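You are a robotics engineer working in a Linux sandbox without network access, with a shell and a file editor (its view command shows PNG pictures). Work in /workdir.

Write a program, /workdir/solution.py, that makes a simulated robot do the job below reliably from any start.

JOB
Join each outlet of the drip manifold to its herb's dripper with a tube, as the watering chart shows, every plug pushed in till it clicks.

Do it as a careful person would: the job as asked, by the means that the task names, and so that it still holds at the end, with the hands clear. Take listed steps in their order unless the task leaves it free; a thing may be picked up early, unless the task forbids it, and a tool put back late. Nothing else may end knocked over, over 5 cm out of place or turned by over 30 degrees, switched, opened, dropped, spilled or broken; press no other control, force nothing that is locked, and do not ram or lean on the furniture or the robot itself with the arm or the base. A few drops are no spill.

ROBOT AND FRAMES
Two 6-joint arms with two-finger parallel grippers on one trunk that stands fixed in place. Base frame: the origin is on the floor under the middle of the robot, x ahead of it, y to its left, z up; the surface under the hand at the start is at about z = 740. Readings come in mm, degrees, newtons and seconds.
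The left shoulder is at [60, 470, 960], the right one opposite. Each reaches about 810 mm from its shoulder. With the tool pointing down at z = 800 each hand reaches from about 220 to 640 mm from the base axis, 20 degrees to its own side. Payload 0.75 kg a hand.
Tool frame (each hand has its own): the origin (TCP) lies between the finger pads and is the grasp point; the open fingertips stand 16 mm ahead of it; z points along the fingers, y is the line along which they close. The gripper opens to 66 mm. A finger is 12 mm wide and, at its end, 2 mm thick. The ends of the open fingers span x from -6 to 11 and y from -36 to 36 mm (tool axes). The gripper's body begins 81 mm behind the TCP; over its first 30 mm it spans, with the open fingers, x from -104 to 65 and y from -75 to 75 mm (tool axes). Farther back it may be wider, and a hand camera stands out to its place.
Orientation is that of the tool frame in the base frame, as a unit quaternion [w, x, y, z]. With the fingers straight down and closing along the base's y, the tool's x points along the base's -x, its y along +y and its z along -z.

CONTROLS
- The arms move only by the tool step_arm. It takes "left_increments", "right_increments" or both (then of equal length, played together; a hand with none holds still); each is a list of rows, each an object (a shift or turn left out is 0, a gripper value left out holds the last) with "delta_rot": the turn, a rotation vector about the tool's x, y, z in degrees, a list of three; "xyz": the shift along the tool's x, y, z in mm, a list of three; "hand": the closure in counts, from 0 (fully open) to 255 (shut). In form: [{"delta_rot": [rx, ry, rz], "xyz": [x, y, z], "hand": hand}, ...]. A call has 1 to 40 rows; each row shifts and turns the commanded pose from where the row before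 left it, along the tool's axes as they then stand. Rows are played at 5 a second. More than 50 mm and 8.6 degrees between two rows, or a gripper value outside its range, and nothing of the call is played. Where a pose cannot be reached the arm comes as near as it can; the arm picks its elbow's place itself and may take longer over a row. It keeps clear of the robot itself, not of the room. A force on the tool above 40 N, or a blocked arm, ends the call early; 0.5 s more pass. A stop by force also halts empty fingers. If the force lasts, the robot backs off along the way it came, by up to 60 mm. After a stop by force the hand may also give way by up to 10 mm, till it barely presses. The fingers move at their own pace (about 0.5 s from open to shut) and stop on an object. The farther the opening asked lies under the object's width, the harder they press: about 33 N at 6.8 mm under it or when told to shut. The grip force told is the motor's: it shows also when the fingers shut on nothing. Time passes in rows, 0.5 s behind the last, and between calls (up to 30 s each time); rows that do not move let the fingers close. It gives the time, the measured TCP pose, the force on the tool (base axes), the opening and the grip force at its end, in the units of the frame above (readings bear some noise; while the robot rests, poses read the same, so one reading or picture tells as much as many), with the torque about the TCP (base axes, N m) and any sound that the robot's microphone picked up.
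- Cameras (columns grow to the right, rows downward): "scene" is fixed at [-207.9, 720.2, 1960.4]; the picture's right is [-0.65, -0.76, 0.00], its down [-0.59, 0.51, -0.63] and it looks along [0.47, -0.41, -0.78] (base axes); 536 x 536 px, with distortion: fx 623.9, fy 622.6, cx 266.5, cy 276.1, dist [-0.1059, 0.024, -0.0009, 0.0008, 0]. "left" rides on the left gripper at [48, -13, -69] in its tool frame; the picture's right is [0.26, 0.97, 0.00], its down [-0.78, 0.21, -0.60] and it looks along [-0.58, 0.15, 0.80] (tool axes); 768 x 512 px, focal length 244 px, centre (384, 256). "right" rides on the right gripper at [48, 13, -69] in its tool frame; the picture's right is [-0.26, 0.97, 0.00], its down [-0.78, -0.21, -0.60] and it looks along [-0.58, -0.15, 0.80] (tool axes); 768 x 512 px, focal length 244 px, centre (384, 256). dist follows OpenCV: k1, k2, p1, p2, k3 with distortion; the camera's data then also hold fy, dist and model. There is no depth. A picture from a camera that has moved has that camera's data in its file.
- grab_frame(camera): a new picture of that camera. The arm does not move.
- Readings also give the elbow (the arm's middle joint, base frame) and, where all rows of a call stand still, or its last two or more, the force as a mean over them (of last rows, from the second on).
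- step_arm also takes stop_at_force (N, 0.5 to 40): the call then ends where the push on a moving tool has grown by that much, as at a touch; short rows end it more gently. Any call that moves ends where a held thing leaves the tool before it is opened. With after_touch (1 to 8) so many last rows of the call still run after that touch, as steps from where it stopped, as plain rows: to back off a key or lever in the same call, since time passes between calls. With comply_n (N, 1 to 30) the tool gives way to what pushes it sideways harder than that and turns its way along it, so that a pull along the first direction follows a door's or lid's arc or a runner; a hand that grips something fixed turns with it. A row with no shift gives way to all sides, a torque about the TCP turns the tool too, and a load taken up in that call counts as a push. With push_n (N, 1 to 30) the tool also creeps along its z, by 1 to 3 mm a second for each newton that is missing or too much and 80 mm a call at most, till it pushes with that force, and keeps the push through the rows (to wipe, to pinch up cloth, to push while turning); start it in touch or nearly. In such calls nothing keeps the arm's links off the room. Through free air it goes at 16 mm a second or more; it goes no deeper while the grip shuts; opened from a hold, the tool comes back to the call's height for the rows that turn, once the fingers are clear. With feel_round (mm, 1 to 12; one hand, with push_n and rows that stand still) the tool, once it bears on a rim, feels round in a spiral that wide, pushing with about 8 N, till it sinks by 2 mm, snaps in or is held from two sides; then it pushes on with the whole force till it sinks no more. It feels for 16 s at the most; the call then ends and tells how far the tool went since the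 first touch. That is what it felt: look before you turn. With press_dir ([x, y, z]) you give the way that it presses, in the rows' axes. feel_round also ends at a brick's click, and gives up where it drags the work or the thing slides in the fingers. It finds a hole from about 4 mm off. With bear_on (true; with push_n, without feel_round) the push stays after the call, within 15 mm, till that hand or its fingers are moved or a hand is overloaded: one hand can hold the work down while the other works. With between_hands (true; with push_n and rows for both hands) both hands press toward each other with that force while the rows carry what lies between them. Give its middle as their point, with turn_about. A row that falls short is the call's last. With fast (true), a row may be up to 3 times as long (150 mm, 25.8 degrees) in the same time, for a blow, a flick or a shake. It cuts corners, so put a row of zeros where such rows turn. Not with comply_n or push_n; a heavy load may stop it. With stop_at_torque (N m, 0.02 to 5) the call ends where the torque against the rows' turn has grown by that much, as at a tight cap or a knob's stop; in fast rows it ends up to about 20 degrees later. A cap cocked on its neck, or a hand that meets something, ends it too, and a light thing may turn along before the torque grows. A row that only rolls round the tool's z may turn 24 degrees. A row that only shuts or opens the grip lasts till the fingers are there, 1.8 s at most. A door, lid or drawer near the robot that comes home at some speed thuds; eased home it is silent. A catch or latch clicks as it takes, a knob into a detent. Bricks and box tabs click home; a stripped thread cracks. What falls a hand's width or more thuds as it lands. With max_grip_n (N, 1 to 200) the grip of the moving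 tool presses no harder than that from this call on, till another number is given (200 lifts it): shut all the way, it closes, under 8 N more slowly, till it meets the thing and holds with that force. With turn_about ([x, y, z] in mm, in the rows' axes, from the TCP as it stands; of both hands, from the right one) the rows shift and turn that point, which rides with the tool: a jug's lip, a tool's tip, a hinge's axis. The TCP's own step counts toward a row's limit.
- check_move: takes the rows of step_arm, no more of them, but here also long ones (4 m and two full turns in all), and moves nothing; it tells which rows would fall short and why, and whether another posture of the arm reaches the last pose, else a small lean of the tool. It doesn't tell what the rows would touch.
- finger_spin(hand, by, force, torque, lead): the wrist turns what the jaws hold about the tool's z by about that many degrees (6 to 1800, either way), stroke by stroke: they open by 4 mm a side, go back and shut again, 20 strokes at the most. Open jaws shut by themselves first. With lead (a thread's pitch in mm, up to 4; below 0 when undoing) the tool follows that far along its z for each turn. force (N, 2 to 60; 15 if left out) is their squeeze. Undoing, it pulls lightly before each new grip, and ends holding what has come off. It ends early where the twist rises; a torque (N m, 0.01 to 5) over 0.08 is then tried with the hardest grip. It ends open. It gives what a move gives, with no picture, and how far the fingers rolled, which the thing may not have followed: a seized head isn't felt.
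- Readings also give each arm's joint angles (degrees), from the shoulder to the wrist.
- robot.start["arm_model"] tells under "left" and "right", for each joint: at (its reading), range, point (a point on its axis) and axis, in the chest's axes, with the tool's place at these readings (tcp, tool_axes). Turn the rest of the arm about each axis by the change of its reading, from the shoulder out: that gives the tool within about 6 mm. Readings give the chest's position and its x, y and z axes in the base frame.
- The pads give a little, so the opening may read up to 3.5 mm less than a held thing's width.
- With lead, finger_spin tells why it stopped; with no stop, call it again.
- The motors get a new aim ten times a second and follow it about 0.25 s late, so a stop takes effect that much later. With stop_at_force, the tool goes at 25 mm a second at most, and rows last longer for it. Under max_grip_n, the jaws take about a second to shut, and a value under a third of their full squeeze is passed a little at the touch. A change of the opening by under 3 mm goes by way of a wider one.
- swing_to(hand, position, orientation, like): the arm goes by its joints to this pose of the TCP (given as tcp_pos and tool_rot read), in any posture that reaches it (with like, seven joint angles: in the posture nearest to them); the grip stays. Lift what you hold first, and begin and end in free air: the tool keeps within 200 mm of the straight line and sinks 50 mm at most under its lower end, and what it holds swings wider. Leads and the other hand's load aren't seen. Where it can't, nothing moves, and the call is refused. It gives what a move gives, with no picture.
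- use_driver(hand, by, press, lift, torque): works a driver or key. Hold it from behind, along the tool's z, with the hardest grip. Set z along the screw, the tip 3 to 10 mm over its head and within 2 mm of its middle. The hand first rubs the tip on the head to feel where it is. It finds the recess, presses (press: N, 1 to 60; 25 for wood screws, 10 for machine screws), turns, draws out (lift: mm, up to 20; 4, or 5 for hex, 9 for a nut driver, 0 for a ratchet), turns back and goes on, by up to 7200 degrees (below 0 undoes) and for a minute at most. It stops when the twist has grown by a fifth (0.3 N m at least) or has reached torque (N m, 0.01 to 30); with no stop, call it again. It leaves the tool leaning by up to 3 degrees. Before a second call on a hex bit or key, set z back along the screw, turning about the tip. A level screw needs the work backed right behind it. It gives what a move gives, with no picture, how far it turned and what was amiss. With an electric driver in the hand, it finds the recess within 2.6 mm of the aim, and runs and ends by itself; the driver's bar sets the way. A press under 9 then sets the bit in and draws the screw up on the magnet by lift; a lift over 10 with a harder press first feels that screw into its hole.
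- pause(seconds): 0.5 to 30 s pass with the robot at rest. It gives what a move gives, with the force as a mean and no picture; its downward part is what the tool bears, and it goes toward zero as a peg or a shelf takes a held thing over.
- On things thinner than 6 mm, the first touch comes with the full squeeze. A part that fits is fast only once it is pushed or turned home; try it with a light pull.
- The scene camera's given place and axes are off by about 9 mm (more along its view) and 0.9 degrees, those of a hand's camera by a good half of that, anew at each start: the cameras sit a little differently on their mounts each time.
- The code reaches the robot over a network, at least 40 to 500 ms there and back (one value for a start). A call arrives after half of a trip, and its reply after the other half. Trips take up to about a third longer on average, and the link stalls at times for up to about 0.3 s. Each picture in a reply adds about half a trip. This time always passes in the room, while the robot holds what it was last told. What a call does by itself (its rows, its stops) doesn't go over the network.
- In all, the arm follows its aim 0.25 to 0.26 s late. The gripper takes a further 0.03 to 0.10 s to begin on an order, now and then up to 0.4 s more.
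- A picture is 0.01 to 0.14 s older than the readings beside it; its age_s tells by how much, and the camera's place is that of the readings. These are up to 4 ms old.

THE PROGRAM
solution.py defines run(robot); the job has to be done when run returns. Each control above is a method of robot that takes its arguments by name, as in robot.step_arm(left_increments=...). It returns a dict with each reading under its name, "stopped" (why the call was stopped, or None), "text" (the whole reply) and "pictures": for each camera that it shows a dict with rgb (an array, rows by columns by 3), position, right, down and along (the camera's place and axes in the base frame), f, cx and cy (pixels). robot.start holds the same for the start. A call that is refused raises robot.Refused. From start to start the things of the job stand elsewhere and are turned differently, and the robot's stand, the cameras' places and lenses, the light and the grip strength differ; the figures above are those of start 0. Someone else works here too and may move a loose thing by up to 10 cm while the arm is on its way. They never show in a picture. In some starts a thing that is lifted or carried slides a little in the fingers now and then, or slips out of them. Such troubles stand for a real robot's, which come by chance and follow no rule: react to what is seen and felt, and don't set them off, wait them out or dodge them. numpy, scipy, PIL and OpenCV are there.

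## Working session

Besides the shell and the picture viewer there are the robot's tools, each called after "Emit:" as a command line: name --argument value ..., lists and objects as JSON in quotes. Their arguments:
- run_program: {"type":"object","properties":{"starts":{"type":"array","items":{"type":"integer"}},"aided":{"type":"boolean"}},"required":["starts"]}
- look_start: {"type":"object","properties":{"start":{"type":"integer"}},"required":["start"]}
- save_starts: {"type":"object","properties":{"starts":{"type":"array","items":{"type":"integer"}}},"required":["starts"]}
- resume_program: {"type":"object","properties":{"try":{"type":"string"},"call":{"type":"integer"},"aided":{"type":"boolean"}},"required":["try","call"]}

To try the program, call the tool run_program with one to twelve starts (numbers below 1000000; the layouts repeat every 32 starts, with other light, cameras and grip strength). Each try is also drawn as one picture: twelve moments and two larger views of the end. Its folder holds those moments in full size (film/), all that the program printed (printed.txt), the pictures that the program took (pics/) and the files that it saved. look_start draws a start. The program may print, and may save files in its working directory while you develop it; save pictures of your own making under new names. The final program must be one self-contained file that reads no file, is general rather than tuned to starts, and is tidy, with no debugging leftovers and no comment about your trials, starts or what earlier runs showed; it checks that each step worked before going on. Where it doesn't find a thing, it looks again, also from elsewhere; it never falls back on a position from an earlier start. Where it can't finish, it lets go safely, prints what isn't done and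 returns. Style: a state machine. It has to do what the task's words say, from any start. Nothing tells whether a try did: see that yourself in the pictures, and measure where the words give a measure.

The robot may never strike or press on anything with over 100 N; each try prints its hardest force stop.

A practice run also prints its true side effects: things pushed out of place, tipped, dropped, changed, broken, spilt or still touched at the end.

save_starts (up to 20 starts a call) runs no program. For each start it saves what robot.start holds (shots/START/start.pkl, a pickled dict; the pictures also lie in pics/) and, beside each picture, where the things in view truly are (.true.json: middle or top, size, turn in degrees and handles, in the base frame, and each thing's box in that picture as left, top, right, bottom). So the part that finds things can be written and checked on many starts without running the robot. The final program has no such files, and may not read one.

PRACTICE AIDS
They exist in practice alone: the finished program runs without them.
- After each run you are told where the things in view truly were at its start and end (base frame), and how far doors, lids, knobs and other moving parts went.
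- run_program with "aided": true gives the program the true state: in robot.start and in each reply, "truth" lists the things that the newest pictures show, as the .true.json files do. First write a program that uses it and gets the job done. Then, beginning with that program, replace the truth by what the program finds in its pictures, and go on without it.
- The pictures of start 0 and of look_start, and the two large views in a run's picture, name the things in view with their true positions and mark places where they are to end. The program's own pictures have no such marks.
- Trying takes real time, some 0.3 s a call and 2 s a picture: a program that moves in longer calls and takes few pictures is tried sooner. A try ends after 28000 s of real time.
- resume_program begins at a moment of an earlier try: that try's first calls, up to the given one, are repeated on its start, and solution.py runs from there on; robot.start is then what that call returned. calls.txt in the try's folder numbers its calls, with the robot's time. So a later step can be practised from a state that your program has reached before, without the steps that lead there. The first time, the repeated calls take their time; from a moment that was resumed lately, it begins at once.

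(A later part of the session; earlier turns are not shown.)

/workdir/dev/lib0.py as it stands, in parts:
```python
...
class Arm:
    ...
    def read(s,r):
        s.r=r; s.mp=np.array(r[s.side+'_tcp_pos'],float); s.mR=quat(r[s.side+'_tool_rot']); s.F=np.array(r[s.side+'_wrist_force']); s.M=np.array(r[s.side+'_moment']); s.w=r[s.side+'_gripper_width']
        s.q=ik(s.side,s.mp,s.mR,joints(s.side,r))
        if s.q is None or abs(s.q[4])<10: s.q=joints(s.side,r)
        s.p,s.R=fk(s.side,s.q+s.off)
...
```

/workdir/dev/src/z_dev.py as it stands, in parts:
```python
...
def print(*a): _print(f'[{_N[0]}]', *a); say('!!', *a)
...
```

```bash
cd /workdir; grep -h -B9 "has not clicked" runs/030_start*/out.txt | grep -v "PIC\|^--" | cut -c1-250 | head -130
```

```text
77 t=116 l2 [434 -17 839] F=[-2  5  2] w=12.6
78 t=118 l1 [434 -20 838] F=[0 2 2] w=12.6
79 t=119 l3 [433 -16 839] F=[ 4 -6 -3] w=12.6
80 t=120 l2 [433 -16 839] F=[-2  5  0] w=12.6
81 t=121 l1 [434 -20 838] F=[-2  6  1] w=12.6
82 t=123 l6 [434 -21 831] F=[ 0 -1  4] w=12.6
83 t=138 l8 [414 -34 812] F=[-1  2  2] w=12.6 the left tool went since the first touch: [-19.5, -13.3, -18.6] stopped in row 8 (left hand): it sank and bears again, or is held from two sides; the commanded pose is now the measured one
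    PUSH l o 15  ---- before [-0.2 -3.6 -0.7] after [-18.8 -17.1 -19.4] [ 7.4  0.1 16.6] 61 az -1
84 t=140 l7 [414 -33 852] F=[ 3 -6 -3] w=12.6
!! INSERT: the plug has not clicked
384 t=618 r1 [ 542 -109  856] F=[-5 -2  2] w=12.9
385 t=620 r3 [ 544 -109  852] F=[-4 -2  4] w=12.9
386 t=634 r8 [ 544 -113  846] F=[-2 -2  3] w=12.6 the right tool went since the first touch: [-1.5, -4.2, -4.9] stopped in row 8 (right hand): it sank and bears again, or is held from two sides; the commanded pose is now the measured one
    PUSH r d 15  ---- before [ 1.1  1.4 -0.2] after [-0.3 -0.3 -4.8] [ 5.5 -0.2  7.2] 55 az 57
387 t=637 r14 [ 544 -113  846] F=[2 2 2] w=12.6
    PUSH r d hard  ---- before [-0.3 -0.3 -4.8] after [-0.1 -0.2 -4.8] [ 5.5 -0.2  7.2] 55 az 58
388 t=641 r14 [ 544 -113  846] F=[1 2 0] w=12.6
    PUSH r d hard  ---- before [-0.1 -0.2 -4.8] after [ 0.1 -0.3 -5. ] [ 5.5 -0.2  7.2] 55 az 58
389 t=642 r5 [ 542 -111  874] F=[ 3  2 -3] w=12.6
!! INSERT: the plug has not clicked
397 t=653 r1 [ 544 -104  856] F=[-1  1  4] w=12.6
398 t=655 r3 [ 544 -103  851] F=[0 0 6] w=12.6
399 t=672 r8 [ 542 -107  846] F=[ 3 -1 10] w=12.6 the right tool went since the first touch: [-2.2, -3.7, -4.6]
    PUSH r d 15 NOTSTOPPED ---- before [ 1.8  0.5 -0.2] after [-1.5 -0.2 -4.8] [ 5.2 -0.1  4.9] 42 az 55
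400 t=675 r14 [ 542 -108  846] F=[4 2 7] w=12.6
    PUSH r d hard  ---- before [-1.5 -0.2 -4.8] after [-2.  -0.4 -5.5] [ 5.2 -0.1  4.9] 42 az 54
401 t=679 r14 [ 542 -108  845] F=[4 3 5] w=12.6
    PUSH r d hard  ---- before [-2.  -0.4 -5.5] after [-2.1 -0.4 -6.1] [ 5.2 -0.1  4.9] 42 az 54
402 t=681 r6 [ 534 -111  865] F=[ 4  1 -2] w=12.6
!! INSERT: the plug has not clicked
441 t=739 r2 [ 540 -105  856] F=[0 0 2] w=12.6
442 t=740 r3 [ 540 -105  851] F=[-2 -1  5] w=12.6
443 t=758 r8 [ 541 -104  846] F=[3 1 6] w=12.6 the right tool went since the first touch: [0.6, 0.4, -5.6]
    PUSH r d 15 NOTSTOPPED ---- before [ 0.5  0.7 -0.2] after [ 1.3  0.4 -6. ] [ 5.6 -0.2  4.8] 43 az 57
444 t=761 r14 [ 539 -106  845] F=[2 0 4] w=12.6
    PUSH r d hard  ---- before [ 1.3  0.4 -6. ] after [-1.3  0.7 -6.4] [ 5.6 -0.2  4.8] 43 az 56
445 t=765 r14 [ 539 -106  844] F=[3 2 1] w=12.6
    PUSH r d hard  ---- before [-1.3  0.7 -6.4] after [-1.6  0.8 -7.3] [ 5.6 -0.2  4.8] 43 az 56
446 t=767 r6 [ 536 -105  870] F=[ 4  2 -2] w=12.6
!! INSERT: the plug has not clicked
    plug_in_hand [ 8.5 -0.   2.7] pitch 67 q=0.72 exp [ 8.7 -0.2  2.5] pitch 68 q=0.61
    socket_top [431.7 143.9 788.9] moved [-0.1 -0.4 -0.1]
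383 t=514 l4 [431 140 830] F=[1 0 1] w=11.2
384 t=514 l1 [431 142 824] F=[-1  3  2] w=11.2
385 t=515 l1 [431 139 822] F=[-1  3  2] w=11.2
386 t=516 l3 [432 137 818] F=[-1  2  4] w=11.2
387 t=533 l8 [428 134 816] F=[ 7 -3 10] w=10.1 the left tool went since the first touch: [-4.7, -2.6, -1.5]
    PUSH l o 15 NOTSTOPPED ---- before [ 1.3 -2.8 -0.1] after [-2.7 -6.6 -1.9] [ 8.5 -0.   2.7] 67 az 8
388 t=535 l5 [416 137 831] F=[ 2 -4  0] w=10.1
!! INSERT: the plug has not clicked
    plug_in_hand [7.  0.1 4.7] pitch 66 q=0.75 exp [4.9 0.4 6.4] pitch 56 q=0.78
    socket_top [407.9 105.3 788.8] moved [ 0.3  0.3 -0.2]
205 t=316 l5 [406 105 827] F=[ 0 -1  2] w=12.2
206 t=317 l1 [406 107 823] F=[2 0 2] w=12.2
207 t=318 l1 [406 108 816] F=[0 3 2] w=12.2
208 t=319 l2 [407 105 814] F=[-1  4  5] w=12.2
209 t=327 l8 [416 108 803] F=[0 0 2] w=12.6 the left tool went since the first touch: [8.9, 3.1, -10.6] stopped in row 8 (left hand): it sank and bears again, or is held from two sides; the commanded pose is now the measured one
    PUSH l o 15  ---- before [ 1.3 -2.  -0.4] after [ 11.3   0.7 -11.2] [7.  0.1 4.7] 66 az -7
210 t=328 l5 [416 110 837] F=[ 2 -3 -4] w=12.6
!! INSERT: the plug has not clicked
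    plug_in_hand [5.8 0.1 5.8] pitch 69 q=0.78 exp [4.1 0.4 7.2] pitch 57 q=0.72
    socket_top [400.3  37.9 789.1] moved [0.6 0.4 0.1]
410 t=620 l5 [398  38 826] F=[ 0 -1  2] w=12.6
411 t=621 l2 [396  38 819] F=[0 1 2] w=12.6
412 t=622 l1 [396  37 818] F=[0 3 2] w=12.6
413 t=624 l3 [397  36 814] F=[-2  4  4] w=12.6
414 t=631 l8 [405  37 805] F=[0 0 0] w=12.6 the left tool went since the first touch: [7.0, 2.0, -8.4] stopped in row 8 (left hand): it sank and bears again, or is held from two sides; the commanded pose is now the measured one
    PUSH l o 15  ---- before [ 0.9 -2.4 -0.3] after [ 9.2 -0.8 -8.7] [5.8 0.1 5.8] 69 az -7
415 t=633 l5 [404  37 834] F=[ 3 -5 -4] w=12.6
!! INSERT: the plug has not clicked
    plug_in_hand [5.2 0.  5.4] pitch 66 q=0.75 exp [2.8 0.3 7.6] pitch 53 q=0.75
    socket_top [400.6  37.8 789. ] moved [1.  0.3 0. ]
422 t=643 l5 [398  38 826] F=[ 0 -1  2] w=12.6
423 t=644 l1 [398  37 821] F=[-2  4  2] w=12.6
424 t=645 l1 [398  37 817] F=[-1  3  2] w=12.6
425 t=646 l3 [399  37 813] F=[-2  4  6] w=12.6
426 t=654 l8 [404  38 805] F=[0 0 1] w=12.6 the left tool went since the first touch: [5.2, 1.1, -7.8] stopped in row 8 (left hand): it sank and bears again, or is held from two sides; the commanded pose is now the measured one
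    PUSH l o 15  ---- before [ 1.5 -0.9 -0.6] after [ 7.7 -0.4 -8.4] [5.2 0.  5.4] 66 az -7
427 t=656 l5 [403  39 835] F=[ 1 -4 -4] w=12.6
!! INSERT: the plug has not clicked
77 t=140 l1 [493 100 831] F=[-2  3  3] w=12.5
78 t=141 l2 [492  98 827] F=[ 1 -1  2] w=12.5
79 t=143 l4 [492 102 833] F=[ 2 -4 -4] w=12.5
80 t=144 l2 [494 101 832] F=[-2  3  3] w=12.5
81 t=146 l2 [494  99 829] F=[-2  4  3] w=12.5
82 t=147 l3 [493  98 823] F=[-4  4  5] w=12.5
83 t=161 l8 [479  95 807] F=[0 1 1] w=12.5 the left tool went since the first touch: [-14.5, -1.9, -15.6] stopped in row 8 (left hand): it sank and bears again, or is held from two sides; the commanded pose is now the measured one
    PUSH l o 15  ---- before [ 0.1 -2.4 -1.1] after [-13.1  -4.9 -16.9] [ 5.9  0.3 14.8] 65 az 1
84 t=163 l6 [478  96 845] F=[ 4 -4 -3] w=12.5
!! INSERT: the plug has not clicked
    plug_in_hand [ 5.6  0.3 13.2] pitch 69 q=0.64 exp [ 5.6  0.4 13.9] pitch 68 q=0.75
    socket_top [500.9  91.7 789.2] moved [0.3 0.6 0.2]
91 t=175 l6 [494  99 835] F=[1 0 2] w=12.5
92 t=176 l1 [494 100 829] F=[-2  4  2] w=12.5
93 t=177 l1 [493  99 826] F=[-2  4  3] w=12.5
94 t=179 l3 [494  97 821] F=[-1  3  4] w=12.5
95 t=189 l8 [480  92 805] F=[-1  0  1] w=12.5 the left tool went since the first touch: [-15.4, -4.4, -16.6] stopped in row 8 (left hand): it sank and bears again, or is held from two sides; the commanded pose is now the measured one
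    PUSH l o 15  ---- before [ 1.2 -2.8 -1.6] after [-12.7  -8.3 -17.9] [ 5.6  0.3 13.2] 69 az 1
96 t=191 l6 [479  93 844] F=[ 1 -4 -3] w=12.5
!! INSERT: the plug has not clicked
    plug_in_hand [ 5.6  0.4 15.5] pitch 64 q=0.67 exp [ 5.3  0.3 15.7] pitch 63 q=0.78
    socket_top [397.9 114.1 789.2] moved [-0.5  1.8  0.2]
245 t=320 l4 [384 117 835] F=[ 0 -1  1] w=12.5
246 t=320 l1 [384 118 828] F=[-2  4  1] w=12.5
247 t=322 l2 [384 117 824] F=[ 0 -1  3] w=12.5
248 t=323 l3 [383 117 819] F=[-2  1  5] w=12.5
249 t=334 l8 [376 113 800] F=[-2  1  2] w=12.8 the left tool went since the first touch: [-6.9, -4.6, -18.8] stopped in row 8 (left hand): it sank and bears again, or is held from two sides; the commanded pose is now the measured one
    PUSH l o 15  ---- before [-0.6 -0.2 -2. ] after [ -6.6  -4.5 -20.7] [ 5.6  0.4 15.5] 64 az 3
250 t=336 l7 [375 114 844] F=[ 2 -3 -2] w=12.8
!! INSERT: the plug has not clicked
    plug_in_hand [ 7.7  0.3 10. ] pitch 57 q=0.78 exp [7.8 0.2 9.3] pitch 56 q=0.78
    socket_top [399.1  80.2 789.1] moved [-0.6  1.9  0.1]
532 t=726 l4 [391  84 831] F=[-1  0  1] w=12.8
533 t=727 l1 [392  83 827] F=[-2  3  2] w=12.8
534 t=728 l1 [392  82 824] F=[-2  3  2] w=12.8
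535 t=729 l3 [393  82 819] F=[-2  4  4] w=12.8
536 t=744 l8 [378  71 797] F=[-1  1  2] w=12.8 the left tool went since the first touch: [-16.8, -10.0, -21.8] stopped in row 8 (left hand): it sank and bears again, or is held from two sides; the commanded pose is now the measured one
    PUSH l o 15  ---- before [ 1.1 -1.8 -2.3] after [-13.4 -12.6 -24.2] [ 7.7  0.3 10. ] 57 az 2
537 t=745 l7 [377  73 841] F=[ 2 -4 -4] w=12.8
!! INSERT: the plug has not clicked
231 t=338 r4 [ 534 -112  864] F=[ 5  2 -3] w=12.5
232 t=339 r3 [ 535 -113  864] F=[2 0 2] w=12.5
233 t=340 r1 [ 534 -112  858] F=[-4 -2  1] w=12.5
234 t=341 r3 [ 535 -112  852] F=[-3 -1  3] w=12.5
235 t=345 r8 [ 539 -109  846] F=[-2 -4  3] w=12.0 the right tool went since the first touch: [2.2, 3.0, -5.3] stopped in row 8 (right hand): it sank and bears again, or is held from two sides; the commanded pose is now the measured one
    PUSH r d 15  ---- before [ 1.3  0.3 -2.6] after [ 7.3 -0.2 -8.2] [ 5.7 -0.2  5.1] 60 az 60
236 t=349 r14 [ 539 -109  846] F=[0 0 1] w=12.0
    PUSH r d hard  ---- before [ 7.3 -0.2 -8.2] after [ 7.6 -0.  -8.3] [ 5.7 -0.2  5.1] 60 az 60
237 t=350 r5 [ 538 -109  876] F=[ 4  3 -4] w=12.0
!! INSERT: the plug has not clicked
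```

```bash
cd /workdir; cat > dev/t30.py <<'E'
import re,glob,sys,numpy as np
np.set_printoptions(precision=1,suppress=True,linewidth=200)
rows={}
for f in sorted(glob.glob(f'/workdir/runs/{sys.argv[1]}_*/out.txt')):
    L=open(f).read().split('\n')
    for i,l in enumerate(L):
        m=re.match(r'\s+PUSH (\w) (\w) (\w+) (NOTSTOPPED)? ?(\S+) before \[(.*?)\] after \[(.*?)\] \[(.*?)\] (\d+) az (\S+)',l)
        if m and m[3]=='15':
            b,a,g=(np.array(m[k].split(),float) for k in (6,7,8))
            rows.setdefault((m[1],m[2]),[]).append((f.split('/')[3][9:],m[5],b,a,g,int(m[9])))
for k,v in rows.items():
    ok=[x for x in v if x[1]!='----']
    A=np.array([x[3] for x in ok]);B=np.array([x[2] for x in ok])
    print(k,len(v),len(ok),'after',A.mean(0),A.std(0),'before',B.mean(0),B.std(0))
    s=None
    for x in v:
        if k[1]=='o': print('  ',x[0],x[1],x[2],x[3],x[4],x[5])
E
python dev/t30.py 030
```

```text
('r', 'd') 39 30 after [  2.3   0.1 -10.4] [1.4 0.6 1.4] before [ 0.3  0.1 -1.8] [0.6 0.7 0.9]
('l', 'o') 76 66 after [  2.2   0.  -10.5] [1.5 0.6 1.1] before [ 0.4 -0.4 -2. ] [0.7 0.9 0.9]
   0 ---- [-0.2 -3.6 -0.7] [-18.8 -17.1 -19.4] [ 7.4  0.1 16.6] 61
   0 snap [ 1.5 -0.1 -1. ] [  3.3  -0.3 -10.4] [7.  0.4 8.9] 55
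   0 snap [ 0.6  0.  -2.2] [  3.3  -0.3 -10.3] [ 8.2  0.2 15.8] 75
   13 snap [-0.2 -0.8 -0.9] [-0.8 -0.4 -9.4] [ 7.1 -0.1 13.3] 72
   13 snap [-0.  -1.5 -0.6] [ 1.7 -0.4 -9.2] [ 6.8  0.1 14.6] 71
   13 snap [ 0.1 -0.6 -1.3] [ 1.1 -1.1 -9.2] [7.4 0.2 5.8] 62
   13 ---- [ 1.3 -2.8 -0.1] [-2.7 -6.6 -1.9] [ 8.5 -0.   2.7] 67
   13 snap [ 0.5  0.2 -2.3] [ 0.7  0.2 -8.9] [6.5 0.  2. ] 76
   13 snap [-0.1 -3.1 -0.7] [  2.1  -0.3 -10.2] [ 6.6 -0.1  5.8] 67
   13 snap [-0.4 -0.9 -1.1] [-0.9 -0.2 -9.2] [ 4.3  0.  13.1] 65
   15 snap [ 0.  -1.4  0.3] [-1.9 -0.7 -8.7] [ 8.6  0.  14. ] 71
   15 ---- [ 1.3 -2.  -0.4] [ 11.3   0.7 -11.2] [7.  0.1 4.7] 66
   15 snap [ 1.2  0.1 -1.9] [ 1.7  0.  -9. ] [3.4 0.3 6.7] 67
   15 ---- [ 0.9 -2.4 -0.3] [ 9.2 -0.8 -8.7] [5.8 0.1 5.8] 69
   15 ---- [ 1.5 -0.9 -0.6] [ 7.7 -0.4 -8.4] [5.2 0.  5.4] 66
   15 snap [ 2.6 -2.3 -0.2] [ 1.6  0.3 -9.2] [3.2 0.2 5.3] 45
   15 snap [-0.3  0.4 -2. ] [ 0.7 -0.3 -9.6] [6.6 0.3 8.2] 66
   15 snap [ 0.8 -1.8 -0.1] [ 0.  -1.2 -8.4] [6.6 0.1 7.5] 72
   16 snap [-0.  -0.2 -2.3] [  1.3  -0.6 -10.2] [ 6.8  0.2 14.1] 72
   16 snap [ 0.5 -2.2 -2.3] [  1.7  -0.9 -11.8] [ 9.2 -0.  13.5] 75
   16 snap [ 0.2  0.1 -1.8] [ 4.2 -1.4 -9.6] [7.2 0.2 6.3] 60
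   16 snap [-0.1 -1.4 -3.3] [  3.   -0.6 -11.4] [7.  0.4 7.3] 66
   16 snap [ 0.4 -0.1 -2.4] [  2.6  -0.2 -11.1] [7.4 0.3 7.4] 66
   16 snap [ 0.  -0.3 -3.2] [  3.7  -0.7 -10.7] [7.7 0.3 8. ] 65
   17 ---- [ 0.1 -2.4 -1.1] [-13.1  -4.9 -16.9] [ 5.9  0.3 14.8] 65
   17 ---- [ 1.2 -2.8 -1.6] [-12.7  -8.3 -17.9] [ 5.6  0.3 13.2] 69
   17 snap [ 0.3 -0.1 -2.4] [  2.1   0.3 -11.7] [6.3 0.4 7.4] 71
   17 snap [ 1.2  0.3 -2. ] [  4.6  -0.2 -10.1] [6.8 0.2 8.5] 56
   17 snap [ 0.4 -1.3 -1.7] [  3.5  -0.1 -10.2] [6.8 0.2 8.6] 57
   17 snap [ 1.3  0.4 -2.9] [  2.4   0.3 -10.7] [8.7 0.5 7.6] 62
   17 snap [ 0.2 -0.  -2.9] [  3.    0.6 -10.7] [8.6 0.6 6.8] 62
   17 snap [ 0.  -0.7 -2.7] [  1.7   0.2 -10.7] [7.7 0.4 9.8] 64
   18 snap [ 0.7 -0.1 -0.6] [ 2.  -0.1 -9.1] [ 7.7  0.1 14.1] 67
   18 snap [ 0.1  0.5 -2.2] [ 2.8  0.5 -9.3] [5.  0.3 7.7] 59
   18 snap [-0.2  0.2 -1.3] [ 1.2  0.  -8.9] [ 7.6  0.1 14. ] 67
   18 snap [ 0.6 -0.3 -1.5] [ 2.1  0.8 -9.9] [5.2 0.2 6.8] 63
   18 ---- [ 1.2 -1.9 -0.5] [-1.7 -0.1 -6.7] [4.7 0.2 7.3] 61
   18 snap [-0.  -1.4 -0.5] [ 1.4 -0.  -9.5] [7.3 0.2 8.2] 62
   19 snap [-0.1 -0.4 -2.6] [  1.3   0.7 -11.5] [ 8.4  0.1 14.3] 72
   19 ---- [-0.6 -0.2 -2. ] [ -6.6  -4.5 -20.7] [ 5.6  0.4 15.5] 64
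   19 snap [-0.8  0.9 -3.5] [  3.6   1.2 -12.3] [6.8 0.2 8.2] 67
   19 snap [ 1.2  0.8 -2.5] [  4.7   0.7 -11.8] [ 6.9  0.2 10.3] 48
   19 snap [-0.1  0.  -2.1] [  3.    1.  -12.2] [ 6.1  0.4 10. ] 59
   19 ---- [ 1.1 -1.8 -2.3] [-13.4 -12.6 -24.2] [ 7.7  0.3 10. ] 57
   19 snap [ 1.2 -1.5 -1.9] [  5.2   0.2 -13.8] [7.1 0.3 9.4] 52
   19 snap [ 1.2  0.2 -2.4] [  3.9   0.4 -12.1] [6.2 0.4 8.2] 58
   2 snap [ 0.3  0.4 -1.8] [  0.8   0.  -10. ] [ 7.5  0.1 14. ] 71
   2 snap [ 0.  -0.3 -1.5] [-1.1 -0.3 -9.8] [ 7.4 -0.1 13.1] 73
   2 snap [-0.6 -0.3 -0.6] [ 2.1  0.5 -9.5] [ 4.1  0.2 12.6] 72
   2 snap [ 0.1  0.7 -2.5] [ 3.1  0.7 -9.8] [4.8 0.5 8.5] 58
   2 snap [ 0.7  0.5 -2.8] [  1.9   0.8 -10.7] [6.6 0.4 7.4] 58
   2 snap [-0.2 -0.2 -2.8] [ 1.1  0.2 -9.4] [6.2 0.1 6.6] 61
   20 snap [ 0.4 -1.2 -1.8] [  3.4  -0.1 -10.8] [ 8.5  0.3 15.2] 72
   20 snap [-1.1  0.5 -2.9] [  2.1  -0.1 -11.3] [ 7.   0.3 14.2] 71
   20 snap [ 1.4  0.1 -1.6] [  2.4  -0.2 -10.5] [ 6.8  0.2 13.8] 68
   20 snap [-0.  -0.1 -2.9] [  1.7  -0.6 -11.7] [8.4 0.4 7.4] 57
   20 snap [-0.2 -0.4 -2.2] [  3.9   0.3 -12.7] [8.1 0.3 6.5] 61
   20 snap [ 1.   1.  -2.9] [  3.4   0.4 -12.1] [6.8 0.5 7.5] 60
   21 snap [-0.2 -1.7 -1.6] [-0.1 -0.9 -9.9] [ 8.1  0.1 14.7] 72
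   21 snap [-0.2 -0.6 -2.5] [  0.6  -0.6 -10.4] [ 7.4  0.2 14.5] 71
   21 snap [ 0.5 -1.2 -1. ] [  2.6  -0.6 -10. ] [ 8.   0.1 15.2] 72
   21 snap [-0.5 -0.8 -3.5] [  2.3  -1.2 -11.3] [7.2 0.2 7.6] 65
   21 snap [ 0.5 -0.9 -2.8] [  2.5  -0.9 -10.5] [8.  0.5 7.8] 64
   21 snap [ 1.  -0.3 -2.6] [  2.   -0.6 -10.6] [10.2  0.1  2.9] 60
   22 snap [ 0.2 -2.2 -1.6] [  2.    0.1 -10.1] [ 5.9  0.3 15.9] 68
   22 snap [ 0.5  0.4 -2.8] [  2.   -0.  -11.2] [ 7.8  0.  14.6] 70
   22 snap [ 1.9  0.1 -2. ] [  4.1   0.1 -10.2] [ 6.9  0.3 15.3] 69
   22 snap [-0.3  0.4 -2.9] [  2.4  -0.1 -11.5] [7.4 0.2 8.7] 65
   22 snap [ 0.9  0.4 -2.1] [  4.5   0.3 -10.9] [ 7.4  0.4 11.9] 52
   22 snap [ 1.2  0.3 -2.9] [  2.9   0.1 -10.1] [7.  0.1 7.9] 55
   5 snap [ 0.4 -0.5 -2.5] [  0.2   0.9 -10.9] [ 7.8  0.1 14.3] 70
   5 snap [ 0.8 -0.2 -2.3] [  3.3   1.2 -10.9] [ 7.3  0.2 15.1] 69
   5 snap [-0.2 -1.  -2.3] [  0.6   1.1 -11.1] [ 7.5 -0.  13.9] 70
   5 snap [ 0.5 -0.7 -1.9] [  2.3   0.2 -11.3] [8.7 0.4 7.1] 63
   5 snap [ 0.3  0.4 -2.4] [  3.1   1.2 -10.8] [4.7 0.6 8.7] 61
   5 snap [ 1.2  0.4 -2.6] [  4.3   1.3 -10.9] [6.4 0.3 6. ] 61
('l', 'd') 36 33 after [  2.1   0.1 -10.5] [1.5 0.8 0.9] before [ 0.4 -0.1 -1.9] [0.7 0.7 0.6]
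```

```bash
cd /workdir/dev; cat src/g_tubes.py; sed -n 1,50p src/d_sockets.py
```

```text
# ------------------------------------------------------------------------- room for the hands

HAND_BOXES = (((-35, -75, -135), (35, 75, -70)), ((-108, -28, -135), (-35, 28, -81)),
              ((35, -30, -100), (68, 30, -55)), ((-40, -40, -240), (40, 40, -135)))
HAND_BODY = np.vstack([list(product(*(np.linspace(low, high, (high - low) // 25 + 2) for low, high in zip(*box))))
                       for box in HAND_BOXES])
FINGER_THICKNESSES = ((16, 2), (0, 7), (-20, 20), (-30, 30), (-40, 38), (-60, 45))
LEAST_HAND_GAP, LEAST_FINGER_GAP = 18.0, 5.0


def hand_points(pose, opening):
    """Points all over the hand at this pose: body, bracket, camera and wrist, then the fingers."""
    fingers = [[PAD_MIDDLE + edge * (5 + 0.25 * (FINGER_TIP - z)), side * (opening / 2 + outward * thickness), z]
               for z, thickness in FINGER_THICKNESSES for edge, side, outward in product((-1, 1), (-1, 1), (0, 0.5, 1))]
    return pose[0] + np.vstack([HAND_BODY, fingers]) @ pose[1].T


def has_room(arm, pose, opening, partner_pose=None):
    """Whether the hand gets to this pose with ease and stays clear of the other hand there."""
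    if not arm.reaches_easily(*pose):
        return False
    gaps = cdist(hand_points(pose, opening), hand_points(partner_pose or arm.partner.pose, arm.partner.opening))
    gaps[len(HAND_BODY):, len(HAND_BODY):] += LEAST_HAND_GAP - LEAST_FINGER_GAP
    return gaps.min() > LEAST_HAND_GAP


class Obstacles:
    """The boxes on the table that a hand has to keep clear of."""

    def __init__(self, rows, chart_stand):
        self.boxes = []
        for row in rows:
            axes = about_z(row.azimuth + 90)
            for ahead, behind, half_length, top in row.bulk:
                self.boxes.append((np.r_[row.middle, 0], axes, [-ahead, -half_length, TABLE_Z],
                                   [behind, half_length, top]))
        self.boxes.append((np.r_[chart_stand[:2], TABLE_Z], about_z(chart_stand[2]) @ about_y(CHART_LEAN),
                           [0, -405, 0], [120, 20, 310]))

    def clearance(self, points):
        gaps = []
        for origin, axes, low, high in self.boxes:
            own = (points - origin) @ axes
            gaps.append(np.linalg.norm(own - np.clip(own, low, high), axis=1).min())
        return min(gaps)


# ---------------------------------------------------------------------------- picking up tubes

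TRACE_STEP, TRACE_START, TRACE_END = 4.0, 20.0, 132.0
TAILS = np.arange(-TRACE_STEP, TRACE_END + 1, TRACE_STEP)
PLUG_TAIL, BEST_TAIL, LONGEST_GOOD_TAIL = 4.0, 56.0, 74.0


@dataclass
class Pick:
    """A way to grip a lying plug or its tube; tail is how far behind the plug's middle."""
    plug: Plug
    point: np.ndarray
    axes: np.ndarray
    opening: float
    tail: float
    cost: float

    @property
    def by_plug(self):
        return self.tail == PLUG_TAIL

    def pose(self, gap):
        """The tool pose at which the fingertips are this far short of the table."""
        tips = np.array([finger_outline(self.opening / 2, side)[::2] for side in (1, -1)]) @ self.axes[2]
        position = self.point - PAD_MIDDLE * self.axes[:, 0]
        height = position[2] + tips.min() - TABLE_Z
        return position - (height / self.axes[2, 2] + gap) * self.axes[:, 2], self.axes

    def viewing_pose(self, gap):
        """A pose on the way down from which the camera sees the plug as well."""
        position, axes = self.pose(gap)
        return position + max(self.tail - BEST_TAIL, 0) * self.plug.axis, axes

    def load(self, pose):
        """The plug in the tool frame once the fingers have shut at this pose."""
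        if not self.by_plug:
            return hanging_by_tube(self.tail)
        return self.plug.seen_from(*pose).between_pads()


def hanging_by_tube(tail):
    """The plug in the tool frame when its tube is held, which sets itself square to the fingers."""
    return Plug(np.array([PAD_MIDDLE + tail, 0, FINGER_TIP - 5]), np.array([1.0, 0, 0]))


def darkest_path(ridge, start):
    """The gently bending path, setting out to the right, that keeps best to the ridge."""
    paths = (start + np.c_[np.zeros(7), np.arange(-3, 4)])[:, None]
    courses, scores = np.zeros(7), -0.02 * np.arange(-3, 4) ** 2
    bends = np.radians(np.arange(-12, 13, 3))
    for _ in range(int((TRACE_END - TRACE_START) / TRACE_STEP)):
        courses = (courses[:, None] + bends).ravel()
        paths = np.repeat(paths, len(bends), 0)
        ends = paths[:, -1] + TRACE_STEP * np.c_[np.cos(courses), np.sin(courses)]
        scores = (scores[:, None] - 5 * bends ** 2).ravel() + sample(ridge, ends)
        order = np.argsort(-scores)
        cells = np.round(np.c_[ends, 15 * courses])[order]
        kept = order[np.sort(np.unique(cells, axis=0, return_index=True)[1])[:120]]
        paths, courses, scores = np.concatenate([paths, ends[:, None]], 1)[kept], courses[kept], scores[kept]
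    return paths[0]


def trace_tube(picture, plug):
    """Follows a tube over the table: for each of TAILS its place, direction and the room beside it."""
    frame = np.array([-plug.axis, np.cross(UP, -plug.axis)])
    centre = np.array([40, 130])
    origin = plug.middle - (PLUG_RADIUS - TUBE_RADIUS) * UP - centre @ frame
    image, shown = picture.flatten(origin, *frame, int(TRACE_END) + 65, 2 * centre[1])
    dark = darkness(image)
    ridge = np.where(shown, cv2.GaussianBlur(ramp(dark, 0.15, 0.75), (0, 0), 1.3), 0.2).astype(np.float32)
    stuff = (np.maximum(ramp(dark, 0.35, 0.55), orange(image)) * shown).astype(np.float32)
    outline = np.vstack([body_outline(Plug(plug.along(shift), plug.axis), picture) for shift in (0, -BOOT_LENGTH)])
    own = cv2.convexHull(np.round((picture.at_height(outline, origin[2]) - origin) @ frame.T).astype(np.int32))
    cv2.polylines(cv2.fillConvexPoly(stuff, own, 0), [own], True, 0, 6)

    on_plug = TAILS < TRACE_START
    path = np.vstack([centre + TAILS[on_plug, None] * [1, 0], darkest_path(ridge, centre + [TRACE_START, 0])])
    tangents = unit(np.gradient(cv2.blur(path, (1, 5), borderType=cv2.BORDER_REPLICATE), axis=0))
    offsets = np.arange(6.0, 24.0)
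    beside = path[:, None, None] + (np.array([offsets, -offsets])[..., None]
                                    * (tangents[:, ::-1] * [1, -1])[:, None, None])
    crowded = (sample(stuff, beside) > 0.5).any(1)
    room = np.where(crowded.any(1), offsets[crowded.argmax(1)], offsets[-1])
    room[(sample(ridge, path) < 0.4) & (TAILS > TRACE_START + 8)] = 0
    points = origin + path @ frame
    points[on_plug, 2] = plug.middle[2]
    return points, tangents @ frame, room


def ways_to_pick(picture, plug):
    """All ways to grip this plug or its tube for which the fingers have room on the table."""
    points, tangents, room = trace_tube(picture, plug)
    beside, nearby = (cv2.erode(room[:, None], np.ones((length, 1)))[:, 0] for length in (5, 13))
    picks = []
    for point, tangent, tail, free, unmixed in zip(points, tangents, TAILS, beside, nearby):
        if tail == PLUG_TAIL and free >= 14:
            cost, pitches, rolls = max(20 - free, 0) / 3, (-25, -28, -20, -15, 0, 15, 30), (0, -12, 12)
            opening = np.clip(free + 8, 22, 30)
        elif 44 <= tail <= TRACE_END - 10 and free >= 8:
            cost = abs(tail - BEST_TAIL) / 25 + max(17 - free, 0) / 6 + max(17 - unmixed, 0) / 6
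            pitches, rolls, opening = (0, 12, -15, 24, 36), (0, -10, 10, -20, 20), np.clip(free + 4, 13, 24)
        else:
            continue
        for pitch, roll in product(pitches, rolls):
            axes = about_z(azimuth_of(tangent)) @ turn([roll, 0, 0]) @ pointing(0, pitch)
            picks.append(Pick(plug, point, axes, opening, tail,
                              cost + abs(pitch - pitches[0]) / 25 + abs(roll) / 8 + 4 * (1 - plug.quality)))
    return picks


def can_pick(arm, pick, obstacles):
    down, above = pick.pose(-3), pick.viewing_pose(90)
    if not all(arm.reaches_easily(*pose) for pose in (down, pick.pose(40))):
        return False
    return obstacles.clearance(np.vstack([hand_points(down, pick.opening), hand_points(above, FULL_OPENING)])) > 4


def is_gone(picture, plug):
    """Whether the place of a plug is in plain view and shows no orange."""
    pixels = picture.project(plug.middle + np.array(list(product((-16, -8, 0, 8, 16), (-16, -8, 0, 8, 16), (0,)))))
    return picture.shows(pixels).all() and orange(sample(picture.rgb, pixels)).max() < 0.5


def shut_on(arm, pick):
    """Sets the fingers down astride the plug or tube and shuts them; an arched tube is felt for higher up."""
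    arm.open_to(pick.opening)
    arm.settle(*pick.pose(15), tolerance=1.5)
    narrowed = 2 * (PLUG_RADIUS if pick.by_plug else TUBE_RADIUS) + 4
    for opening in (narrowed, 0) if abs(pick.axes[2, 1]) > 0.1 else (0,):
        arm.move(replace(pick, opening=arm.opening).pose(-2.5), step=4, touching=True, stop_at_force=20)
        arm.relax()
        arm.open_to(opening)
    for gap in (14, 28):
        if arm.opening < TUBE_OPENING[0] and not pick.by_plug:
            arm.open_to(pick.opening)
            arm.move(pick.pose(gap), step=10)
            arm.open_to(0)
    arm.load, arm.by_plug = pick.load(arm.pose), pick.by_plug


# ----------------------------------------------------------------------------------- sockets

SOCKET_RADIUS, HOLE_RADIUS = 9.0, 3.6
WORK_MIDDLE, WORK_REACH = (490.0, 70.0), (170.0, 340.0)


@dataclass(eq=False)
class Row:
    """Six sockets in a line, from left to right.

    bulk lists the boxes that make up what bears them: how far each goes ahead of the line and
    behind it, half its length, and its top. slants are the angles from square at which a hand
    may come, the best first, and finger_room is how far it may open there.
    taken holds the numbers of the plugged sockets.
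    """
    name: str
    spacing: float
    height: float
    colour: object
    bulk: tuple
    slants: tuple
    finger_room: float
    middle: np.ndarray = None
    azimuth: float = -90.0
    taken: set = field(default_factory=set)

    def sockets(self):
        steps = (np.arange(6) - 2.5) * self.spacing
        return np.r_[self.middle, self.height] + steps[:, None] * heading(self.azimuth)

    def lay_along(self, tops):
        self.middle, self.azimuth = tops.mean(0)[:2], azimuth_of(tops[-1] - tops[0])


def shades(rgb):
    """How far green lies under red, and blue under green, as shares of red."""
    red = rgb[..., 0] + 12
    return (rgb[..., 0] - rgb[..., 1]) / red, (rgb[..., 1] - rgb[..., 2]) / red


def brass(rgb):
    redder, yellower = shades(rgb)
    return ramp(yellower, 0.15, 0.35) * ramp(redder, -0.04, 0.03) * ramp(redder, 0.4, 0.3)


def red(rgb):
    redder, yellower = shades(rgb)
    return ramp(redder, 0.2, 0.4) * ramp(yellower, 0.14, 0.07)
```

```bash
cd /workdir; grep -n "not shut on the tube" runs/035_start23/out.txt; n=$(grep -n "not shut on the tube" runs/035_start23/out.txt | head -1 | cut -d: -f1); sed -n "$((n-32)),$((n+45))p" runs/035_start23/out.txt | cut -c1-200; cat dev/sim.py | head -120
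```

```text
420:!! TAKE: the fingers have not shut on the tube
438:!! TAKE: the fingers have not shut on the tube
456:!! TAKE: the fingers have not shut on the tube
    BEAR l o 25 0 ---- before [-0.1  0.6 -3.6] after [ 0.   0.5 -4.4] F [-5.5, 7.7, 12.4] [ 6.8  0.8 16.8] 79 az 11
202 t=246 l3 [456   0 809] F=[-4  4 14] w=12.8
    BEAR l o 31 0 ---- before [ 0.   0.5 -4.4] after [ 0.1  0.3 -4.8] F [-4.0, 4.0, 14.3] [ 6.8  0.8 16.8] 79 az 11
203 t=249 l14 [456   0 809] F=[-3 -1 12] w=12.6
    BEAR l o 31 0.8 ---- before [ 0.1  0.3 -4.8] after [ 0.2  0.2 -5.4] F [-2.6, -1.2, 11.9] [ 6.8  0.8 16.8] 79 az 11
204 t=253 l15 [456   0 808] F=[-6  6 18] w=12.6
    BEAR l o 39 0.8 ---- before [ 0.2  0.2 -5.4] after [ 0.4  0.5 -5.9] F [-5.5, 5.7, 17.8] [ 6.8  0.8 16.8] 79 az 11
205 t=254 l1 [456   0 808] F=[-2  6  3] w=12.6
206 t=256 l7 [456   0 809] F=[-1  4 -6] w=12.6
    BEAR l o -14 0 ---- before [ 0.3  0.7 -5.5] after [ 0.2  0.8 -5.3] F [-1.1, 3.9, -5.6] [ 6.8  0.8 16.8] 79 az 11
207 t=259 l14 [456   0 813] F=[-1 -4 -6] w=12.6
    BEAR l o -18 0.8 ---- before [ 0.2  0.8 -5.3] after [ 0.3  0.5 -0.6] F [-1.1, -3.7, -6.5] [ 6.8  0.8 16.8] 79 az 11
208 t=263 l15 [458  -6 833] F=[ 2 -4 -3] w=12.6
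    BEAR l o -26 0.8 ---- before [ 0.3  0.5 -0.6] after [ 1.1 -7.7 19.1] F [1.8, -3.9, -3.0] [ 6.8  0.8 16.8] 79 az 10
209 t=264 l2 [458  -6 841] F=[ 3 -7 -4] w=12.6
!! INSERT: the plug has not clicked
== RECOVER call 209 outlet 5 real 543
210 t=265
211 t=266 r1 [ 335 -253 1033] F=[-1  0  0] w=36.2
== PRESENT call 211 outlet 5 real 546
212 t=273 l32 [394  49 927] F=[1 0 2] w=12.6
== TAKE call 212 outlet 5 real 562
213 t=278 r22 [387 -45 948] F=[0 1 2] w=36.2
214 t=279 r1 [387 -45 948] F=[1 0 2] w=44.2
215 t=281 r5 [393  11 961] F=[-2 -5  2] w=44.2
216 t=282 r1 [394  12 960] F=[-3 -3  1] w=0.0
217 t=283 r1 [392  13 960] F=[-3 -3  1] w=43.6
218 t=284 r1 [391  23 965] F=[-4 -5  3] w=43.8
219 t=285 r1 [392  24 965] F=[-4 -3  3] w=0.0
220 t=286 r1 [391  24 965] F=[-3 -4  2] w=43.8
221 t=287 r2 [390   5 964] F=[ 4  3 -2] w=43.8
222 t=288 r1 [390   4 964] F=[ 3  4 -2] w=0.0
!! TAKE: the fingers have not shut on the tube
== RECOVER call 222 outlet 5 real 589
223 t=290
224 t=291 r1 [390   3 964] F=[ 1  2 -2] w=27.0
225 t=297 r25 [ 340 -252 1030] F=[3 2 1] w=27.0
== PRESENT call 225 outlet 5 real 602
226 t=299 l8 [397  52 916] F=[-3  2  2] w=12.6
== TAKE call 226 outlet 5 real 606
227 t=303 r18 [386 -30 963] F=[-3 -2  1] w=27.0
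228 t=304 r1 [387 -30 963] F=[-2 -3  1] w=44.0
229 t=306 r5 [394  30 962] F=[-2 -4  2] w=44.0
230 t=308 r1 [394  31 962] F=[-3 -3  1] w=0.0
231 t=309 r1 [392  33 962] F=[-3 -3  1] w=43.8
232 t=309 r1 [392  41 961] F=[-3 -4  1] w=44.0
233 t=310 r1 [393  42 961] F=[-1 -1  2] w=0.0
234 t=312 r1 [391  44 962] F=[-2 -1  1] w=43.6
235 t=313 r2 [389  23 963] F=[ 4  4 -2] w=43.6
236 t=314 r1 [389  22 964] F=[ 2  2 -1] w=0.0
!! TAKE: the fingers have not shut on the tube
== RECOVER call 236 outlet 5 real 627
237 t=315
238 t=316 r1 [390  22 965] F=[ 3  3 -1] w=27.0
239 t=321 r21 [ 340 -252 1031] F=[3 3 1] w=27.0
== PRESENT call 239 outlet 5 real 636
240 t=324 l12 [394  45 924] F=[1 0 3] w=12.6
== TAKE call 240 outlet 5 real 642
241 t=330 r24 [388 -51 931] F=[2 0 2] w=27.0
242 t=331 r1 [388 -51 930] F=[1 0 1] w=44.0
243 t=333 r5 [394   3 953] F=[-2 -3  3] w=44.0
244 t=334 r1 [395   4 952] F=[-2 -2  2] w=0.0
245 t=335 r1 [393   5 953] F=[-3 -3  2] w=43.8
246 t=336 r1 [393  14 960] F=[-4 -4  1] w=43.8
247 t=337 r1 [394  15 960] F=[-3 -3  1] w=0.0
248 t=338 r1 [392  16 960] F=[-4 -3  2] w=43.6
249 t=339 r2 [390  -3 951] F=[ 3  3 -2] w=43.6
250 t=340 r1 [391  -4 952] F=[ 2  2 -4] w=0.0
!! TAKE: the fingers have not shut on the tube
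== RECOVER call 250 outlet 5 real 670
251 t=342
252 t=343 r1 [391  -5 951] F=[ 2  3 -3] w=27.0
253 t=349 r27 [ 340 -254 1030] F=[2 3 1] w=27.0
== LET_GO call 253 outlet 5 real 682
254 t=350 r1 [ 341 -254 1030] F=[3 1 2] w=27.0
255 t=354 l17 [352 117 817] F=[-3  3  0] w=12.6
256 t=355 l1 [352 117 816] F=[-2  4  1] w=29.6
257 t=356 l1 [352 117 816] F=[-3  3  1] w=29.6
# kinematic dry run
exec(open('off.py').read())
import json,collections,traceback
np.set_printoptions(precision=0,suppress=True)
DEAD_BAND=np.zeros(6)
ROWS=[]
for s in [f'023_start{s}' for s in (0,1,2,3,5,6,7,8,9,10,11,12)]+[f'029_start{s}' for s in range(13,21)]:
    st=pickle.load(open(f'/workdir/runs/{s}/log.pkl','rb'))[1]; d=next(st[k][1] for k in sorted(st) if st[k][0]=='FETCH'); ROWS.append((d['rows'],d['job']['chart_stand'],s))
START=pickle.load(open('/workdir/shots/0/start.pkl','rb'))
class RB:
    start=START
    class Refused(Exception): pass
class Pic:
    def __init__(s,a): s.arm=a; s.position=a.position+a.axes@a.mount[0]
    def project(s,p): return np.asarray(p)[...,:2]*100
Arm.look=lambda s:Pic(s)
Arm.rest=lambda s,t:None
W=collections.defaultdict(list); G={}
def note(kind,val,info): W[kind,G['state']].append((val,G['seed'],info))
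def play(rows,**o):
    job=G['job']; G['calls']+=1
    poses={a:[a.forward(a.joints)] for a in rows}
    for a,rr in rows.items():
        for r in rr:
            if 'hand' in r:
                a.opening=66*(1-r['hand']/255) if r['hand']<255 else G['thick']
            if 'delta_rot' in r:
                p,x=poses[a][-1]; poses[a].append((p+x@r['xyz'],x@turn(r['delta_rot'])))
                assert norm(r['xyz'])<50 and norm(r['delta_rot'])<8.6,(r,G['state'])
    n=max(map(len,poses.values())); ob=Obstacles(job.rows,job.chart_stand)
    for i in range(1,n):
        P={a:(poses[a][min(i,len(poses[a])-1)] if a in poses else a.pose) for a in job.arms}
        pts={a:hand_points(P[a],a.opening) for a in P}
        if norm(P[job.left][0]-P[job.right][0])<350: d=cdist(*pts.values()); d[len(HAND_BODY):,len(HAND_BODY):]+=13; note('gap',d.min(),(P[job.left][0],P[job.right][0]))
        for a in poses:
            j=a.solution(*P[a])
            note('bend',-1 if j is None else j[4],(a.side,P[a][0]))
            if P[a][0][2]<960:
                body=pts[a][:len(HAND_BODY)]
                note('obst',ob.clearance(body),(a.side,P[a][0])); note('table',body[:,2].min()-740,(a.side,P[a][0]))
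                if G['state'] not in('INSERT',): note('fing',ob.clearance(pts[a][len(HAND_BODY):]),(a.side,P[a][0]))
    if n>1:
        for a in rows: a.joints=a.aim.copy()

    return {'stopped':None}
def plugs_on_table(pic,around=None,reach=np.inf):
    a=pic.arm
    return [p for t in G['tubes'] for p in t if (norm(p.middle-around)<reach if around is not None else norm((p.middle-pic.position)[:2])<260)]
def trace_tube(pic,plug):
    pts=plug.middle-TAILS[:,None]*plug.axis; pts[TAILS>=20,2]=743
    room=np.full(len(TAILS),23.)
    if plug.crowded: room[TAILS<plug.crowded]=0
    return pts,np.tile(-plug.axis,(len(TAILS),1)),room
_bear=Arm.bear_down
def bear(a,rest,depth,wiggle=0):
    _bear(a,rest,min(depth,9),0)
    if depth>16 and G['rng'].random()>G['fail']: a.clicked=True
Arm.bear_down=bear
is_gone=lambda *a:False
plug_in_hand=lambda p,e:e
follow_row=block_fit=lambda *a:None
def socket_top(p,r,e,t):
    if G['rng'].random()<G['fail']: raise Moved('moved')
    return e
sightings=lambda *a:[]
_shut=shut_on
def shut_on(arm,pick):
    G['thick']=12.5 if pick.by_plug else 3.3; _shut(arm,pick); G['tubes']=[t for t in G['tubes'] if not any(p is pick.plug for p in t)]; G['last']=pick
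    G['picks'].append(f"{arm.side[0]}{pick.tail:.0f}/{arm.load.pitch:.0f}")
_tp,_tt=take_plug,take_tube
def take_plug(*a): G['thick']=12.5; _tp(*a)
def take_tube(*a): G['thick']=3.3; _tt(*a)
plugs_in_air=lambda p,e,r:[e if G['state']=='UNPLUG' else G['hang']]
_present=Job.present
def present(s):
    r=_present(s); g=G['rng']; lean=np.radians(min(abs(g.normal(0,18)),45)); h=heading(g.uniform(0,360))
    off=g.normal(0,1,3)*([6,6,3] if s.half_done else [12,12,24]); 
    G['hang']=Plug(s.hanging.middle+off,np.sin(lean)*h-np.cos(lean)*UP); return r
Job.present=present
_lay=Job.lay_down
def lay_down(s,arm):
    _lay(s,arm); G['tubes'].append([mk(arm.position*[1,1,0]+[0,0,747],-heading(azimuth_of(arm.axes[:,2])))])
Job.lay_down=lay_down
def mk(m,ax):
    p=Plug(np.array(m,float),ax); p.crowded=G['rng'].choice([0,20,90],p=G['crowd']); return p
def tubes(s):
    out={}
    for d in pickle.load(open(f'/workdir/runs/{s}/log.pkl','rb'))[0][:13]:
        for t in d['truth']:
            if t['name']=='drip tube': c=np.array(t['centre']); cur=out.setdefault(next((k for k in out if norm(c-k)<6),tuple(c)),[])
            elif t['name']=='tube plug' and all(norm(p.middle-t['centre'])>6 for p in cur):
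                ax=heading(t['yaw']+90); ax*=np.sign((np.array(t['centre'])-c)@ax); cur.append(mk(t['centre'][:2]+[747],ax))
    for k,t in out.items():
        if not t and os.environ.get('V'): _p(s,'no plugs',np.array(k),len(out))
    return [t for t in out.values() if t]+[[mk([330,-330,747],heading(180))] for t in out.values() if not t]
def one(seed,fail=0,crowd=(1,0,0),verbose=False):
    g=np.random.default_rng(seed); job=Job(RB()); rows,stand,s=ROWS[seed%20]
    G.update(job=job,seed=seed,rng=g,fail=fail,crowd=crowd,calls=0,picks=[]); G['tubes']=tubes(s)
    for r,v in zip(job.rows,rows): r.middle,r.azimuth=v[0].copy(),v[1]
    if seed>=20: job.outlets.middle+=g.uniform(-1,1,2)*[10,15]; job.outlets.azimuth+=g.uniform(-4,4)
    job.chart_stand=stand; job.links={1:0,3:1,0:2,5:3,2:4,4:5}
    for a in job.arms: a.aim=a.joints=a.solution(*inward_pose(a,(340,50+300*a.sign,1030),15,15))
    job.split=max((3,4,2,5,1),key=job.drippers_in_reach); st=State.CHOOSE; seq=f'{job.split}/{job.drippers_in_reach(job.split)}'
    while st is not State.DONE:
        if st is State.PRESENT and job.half_done and g.random()<G.get('slip',0): job.loaded[0].opening=0; st=State.RECOVER
        if st is State.UNPLUG: G['thick']=12.5
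        G['state']=st.name; seq+={'CHOOSE':' ','CHECK':'k','SWAP':'S','RECOVER':'!','LET_GO':'L','LOCATE':'?'}.get(st.name,st.name[0].lower()); st=job.advance(st)
    _p(seed,G['calls'],seq,G['picks'],'OK' if len(job.outlets.taken)==6 else ('FAIL',[[(p.middle,p.axis*100) for p in t] for t in G['tubes']],job.drippers.middle))
_p=print; MSG=collections.Counter()
def print(t): MSG[re.sub(r'\[.*','',t)]+=1
import re
_fw=first_with_room
def first_with_room(arm,poses,partner_pose=None):
    poses=list(poses)
    try: return _fw(arm,poses,partner_pose)
    except Setback:
        if os.environ.get('V'):
            _p(G['seed'],G['state'],arm.side,'partner',arm.partner.position,round(azimuth_of(arm.partner.axes[:,2])))
            for p in poses: _p('   ',p[0],round(azimuth_of(p[1][:,2])),round(angle_between(p[1][:,2],-UP)),arm.solution(*p),round(cdist(hand_points(p,arm.opening),hand_points(partner_pose or arm.partner.pose,arm.partner.opening)).min()))
        raise
```

```bash
cd /workdir/runs/035_start23; ls film; sed -n 120,140p /workdir/dev/sim.py; tail -3 printed.txt; cat /workdir/dev/off.py | head -40
```

```text
00_0s.png
01_24s.png
02_55s.png
03_78s.png
04_100s.png
05_126s.png
06_167s.png
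07_206s.png
08_259s.png
09_321s.png
10_423s.png
11_499s.png
        raise
_wt=way_to_take
def way_to_take(arm,plug,grips,azs):
    try: return _wt(arm,plug,grips,azs)
    except Setback:
        if os.environ.get('V'):
            _p(G['seed'],'way',arm.side,plug.middle,plug.axis*100,'partner',arm.partner.position,round(azimuth_of(arm.partner.axes[:,2])),len(grips))
            for az in azs:
                p=taking_pose(plug,-5,grips[0],az,0.7); _p('   ',az,arm.solution(*p),round(cdist(hand_points(p,44),hand_points(arm.partner.pose,arm.partner.opening)).min()))
        raise
def summary():
    for k in sorted(W):
        v=sorted(W[k],key=lambda e:e[0]); lim=dict(gap=16,bend=12,obst=8,table=10,fing=8)[k[0]]
        if v[0][0]<lim: _p(k,len({e[1] for e in v if e[0]<lim}),'seeds; worst',round(v[0][0]),v[0][1:])
    for m,c in MSG.most_common(): _p(c,m)
if __name__=='__main__':
    a,b=int(sys.argv[1]),int(sys.argv[2]); fail=float(sys.argv[3]); crowd=eval(sys.argv[4])
    G['slip']=float(os.environ.get('SLIP',0))
    for seed in range(a,b): one(seed,fail,crowd)
    summary()
[351] Not done: outlet 5 is not joined to its dripper.
[351] Not done: outlet 6 is not joined to its dripper.
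taken [] [] calls 351 pics 68 t 499 real 1023
# offline harness
import pickle,glob,os,sys,time,numpy as np
np.set_printoptions(precision=2,suppress=True,linewidth=200)
for f in sorted(glob.glob('/workdir/dev/src/[a-y]_*.py')): exec(compile(open(f).read(),f,'exec'))
class Fake:
    def __init__(s,start): s.start=start
    def grab_frame(s,camera): return {'pictures':{camera:s.pic}}
def survey(s,run='018'):
    rb=Fake(pickle.load(open(f'/workdir/shots/{s}/start.pkl','rb'))); A={k:Arm(rb,k) for k in('left','right')}; P=[]
    first={k:Picture(A[k],rb.start['pictures'][k]) for k in A}
    for d in pickle.load(open(f'/workdir/runs/{run}_start{s}/d.pkl','rb')):
        a=A[d['side']]; a.take_readings(d['reading']); rb.pic=d['pic']; p=a.look(); p.truth=d['truth']; P.append(p)
    calibrate_mount(A['left'],[first['left'],P[0],P[1]]); calibrate_mount(A['right'],[first['right'],P[6],P[7]])
    for k,ii in (('left',(0,1)),('right',(6,7))):
        calibrate_colours(A[k],[P[i] for i in ii])
        for i,p in enumerate(P):
            if p.arm is A[k] and i not in ii: p.rgb*=A[k].colour_gains
    for p in P: p.place()
    return A,P
def show(ims,n,sc=1,name='m'):
    ims=[np.clip(i,0,255).astype(np.uint8) for i in ims]; ims=[cv2.cvtColor(i,cv2.COLOR_GRAY2BGR) if i.ndim==2 else i[...,::-1] for i in ims]
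    h=max(i.shape[0] for i in ims); w=max(i.shape[1] for i in ims); ims=[cv2.copyMakeBorder(np.ascontiguousarray(i),0,h-i.shape[0]+2,0,w-i.shape[1]+2,0) for i in ims]
    while len(ims)%n: ims.append(ims[0]*0)
    m=np.vstack([np.hstack(ims[i:i+n]) for i in range(0,len(ims),n)])
    cv2.imwrite(f'/workdir/dev/{name}.png',cv2.resize(m,None,fx=sc,fy=sc,interpolation=cv2.INTER_AREA if sc<1 else cv2.INTER_CUBIC))
def calibrated(s,run='018',idx=(9,2,3,5,8,10,0,1,6,7)):
    A,P=survey(s,run); arms=list(A.values()); V=[P[i] for i in idx]
    O=outlet_row(); Dr=dripper_row()
    m=calibrate_joints(arms,O,Dr,V)
    for p in P: p.place()
    return A,P,O,Dr,m
def cached(s):
    f=f'/workdir/dev/cal{s}.pkl'
    if not os.path.exists(f):
        A,P,O,Dr,m=calibrated(s)
        pickle.dump(({k:(a.offsets,a.tool_shift) for k,a in A.items()},(O.middle,O.azimuth,Dr.middle,Dr.azimuth)),open(f,'wb'))
    A,P=survey(s); c,r=pickle.load(open(f,'rb'))
    for k in A: A[k].offsets,A[k].tool_shift=c[k]
    for p in P: p.place()
    O=outlet_row(); Dr=dripper_row(); O.middle,O.azimuth,Dr.middle,Dr.azimuth=r
```

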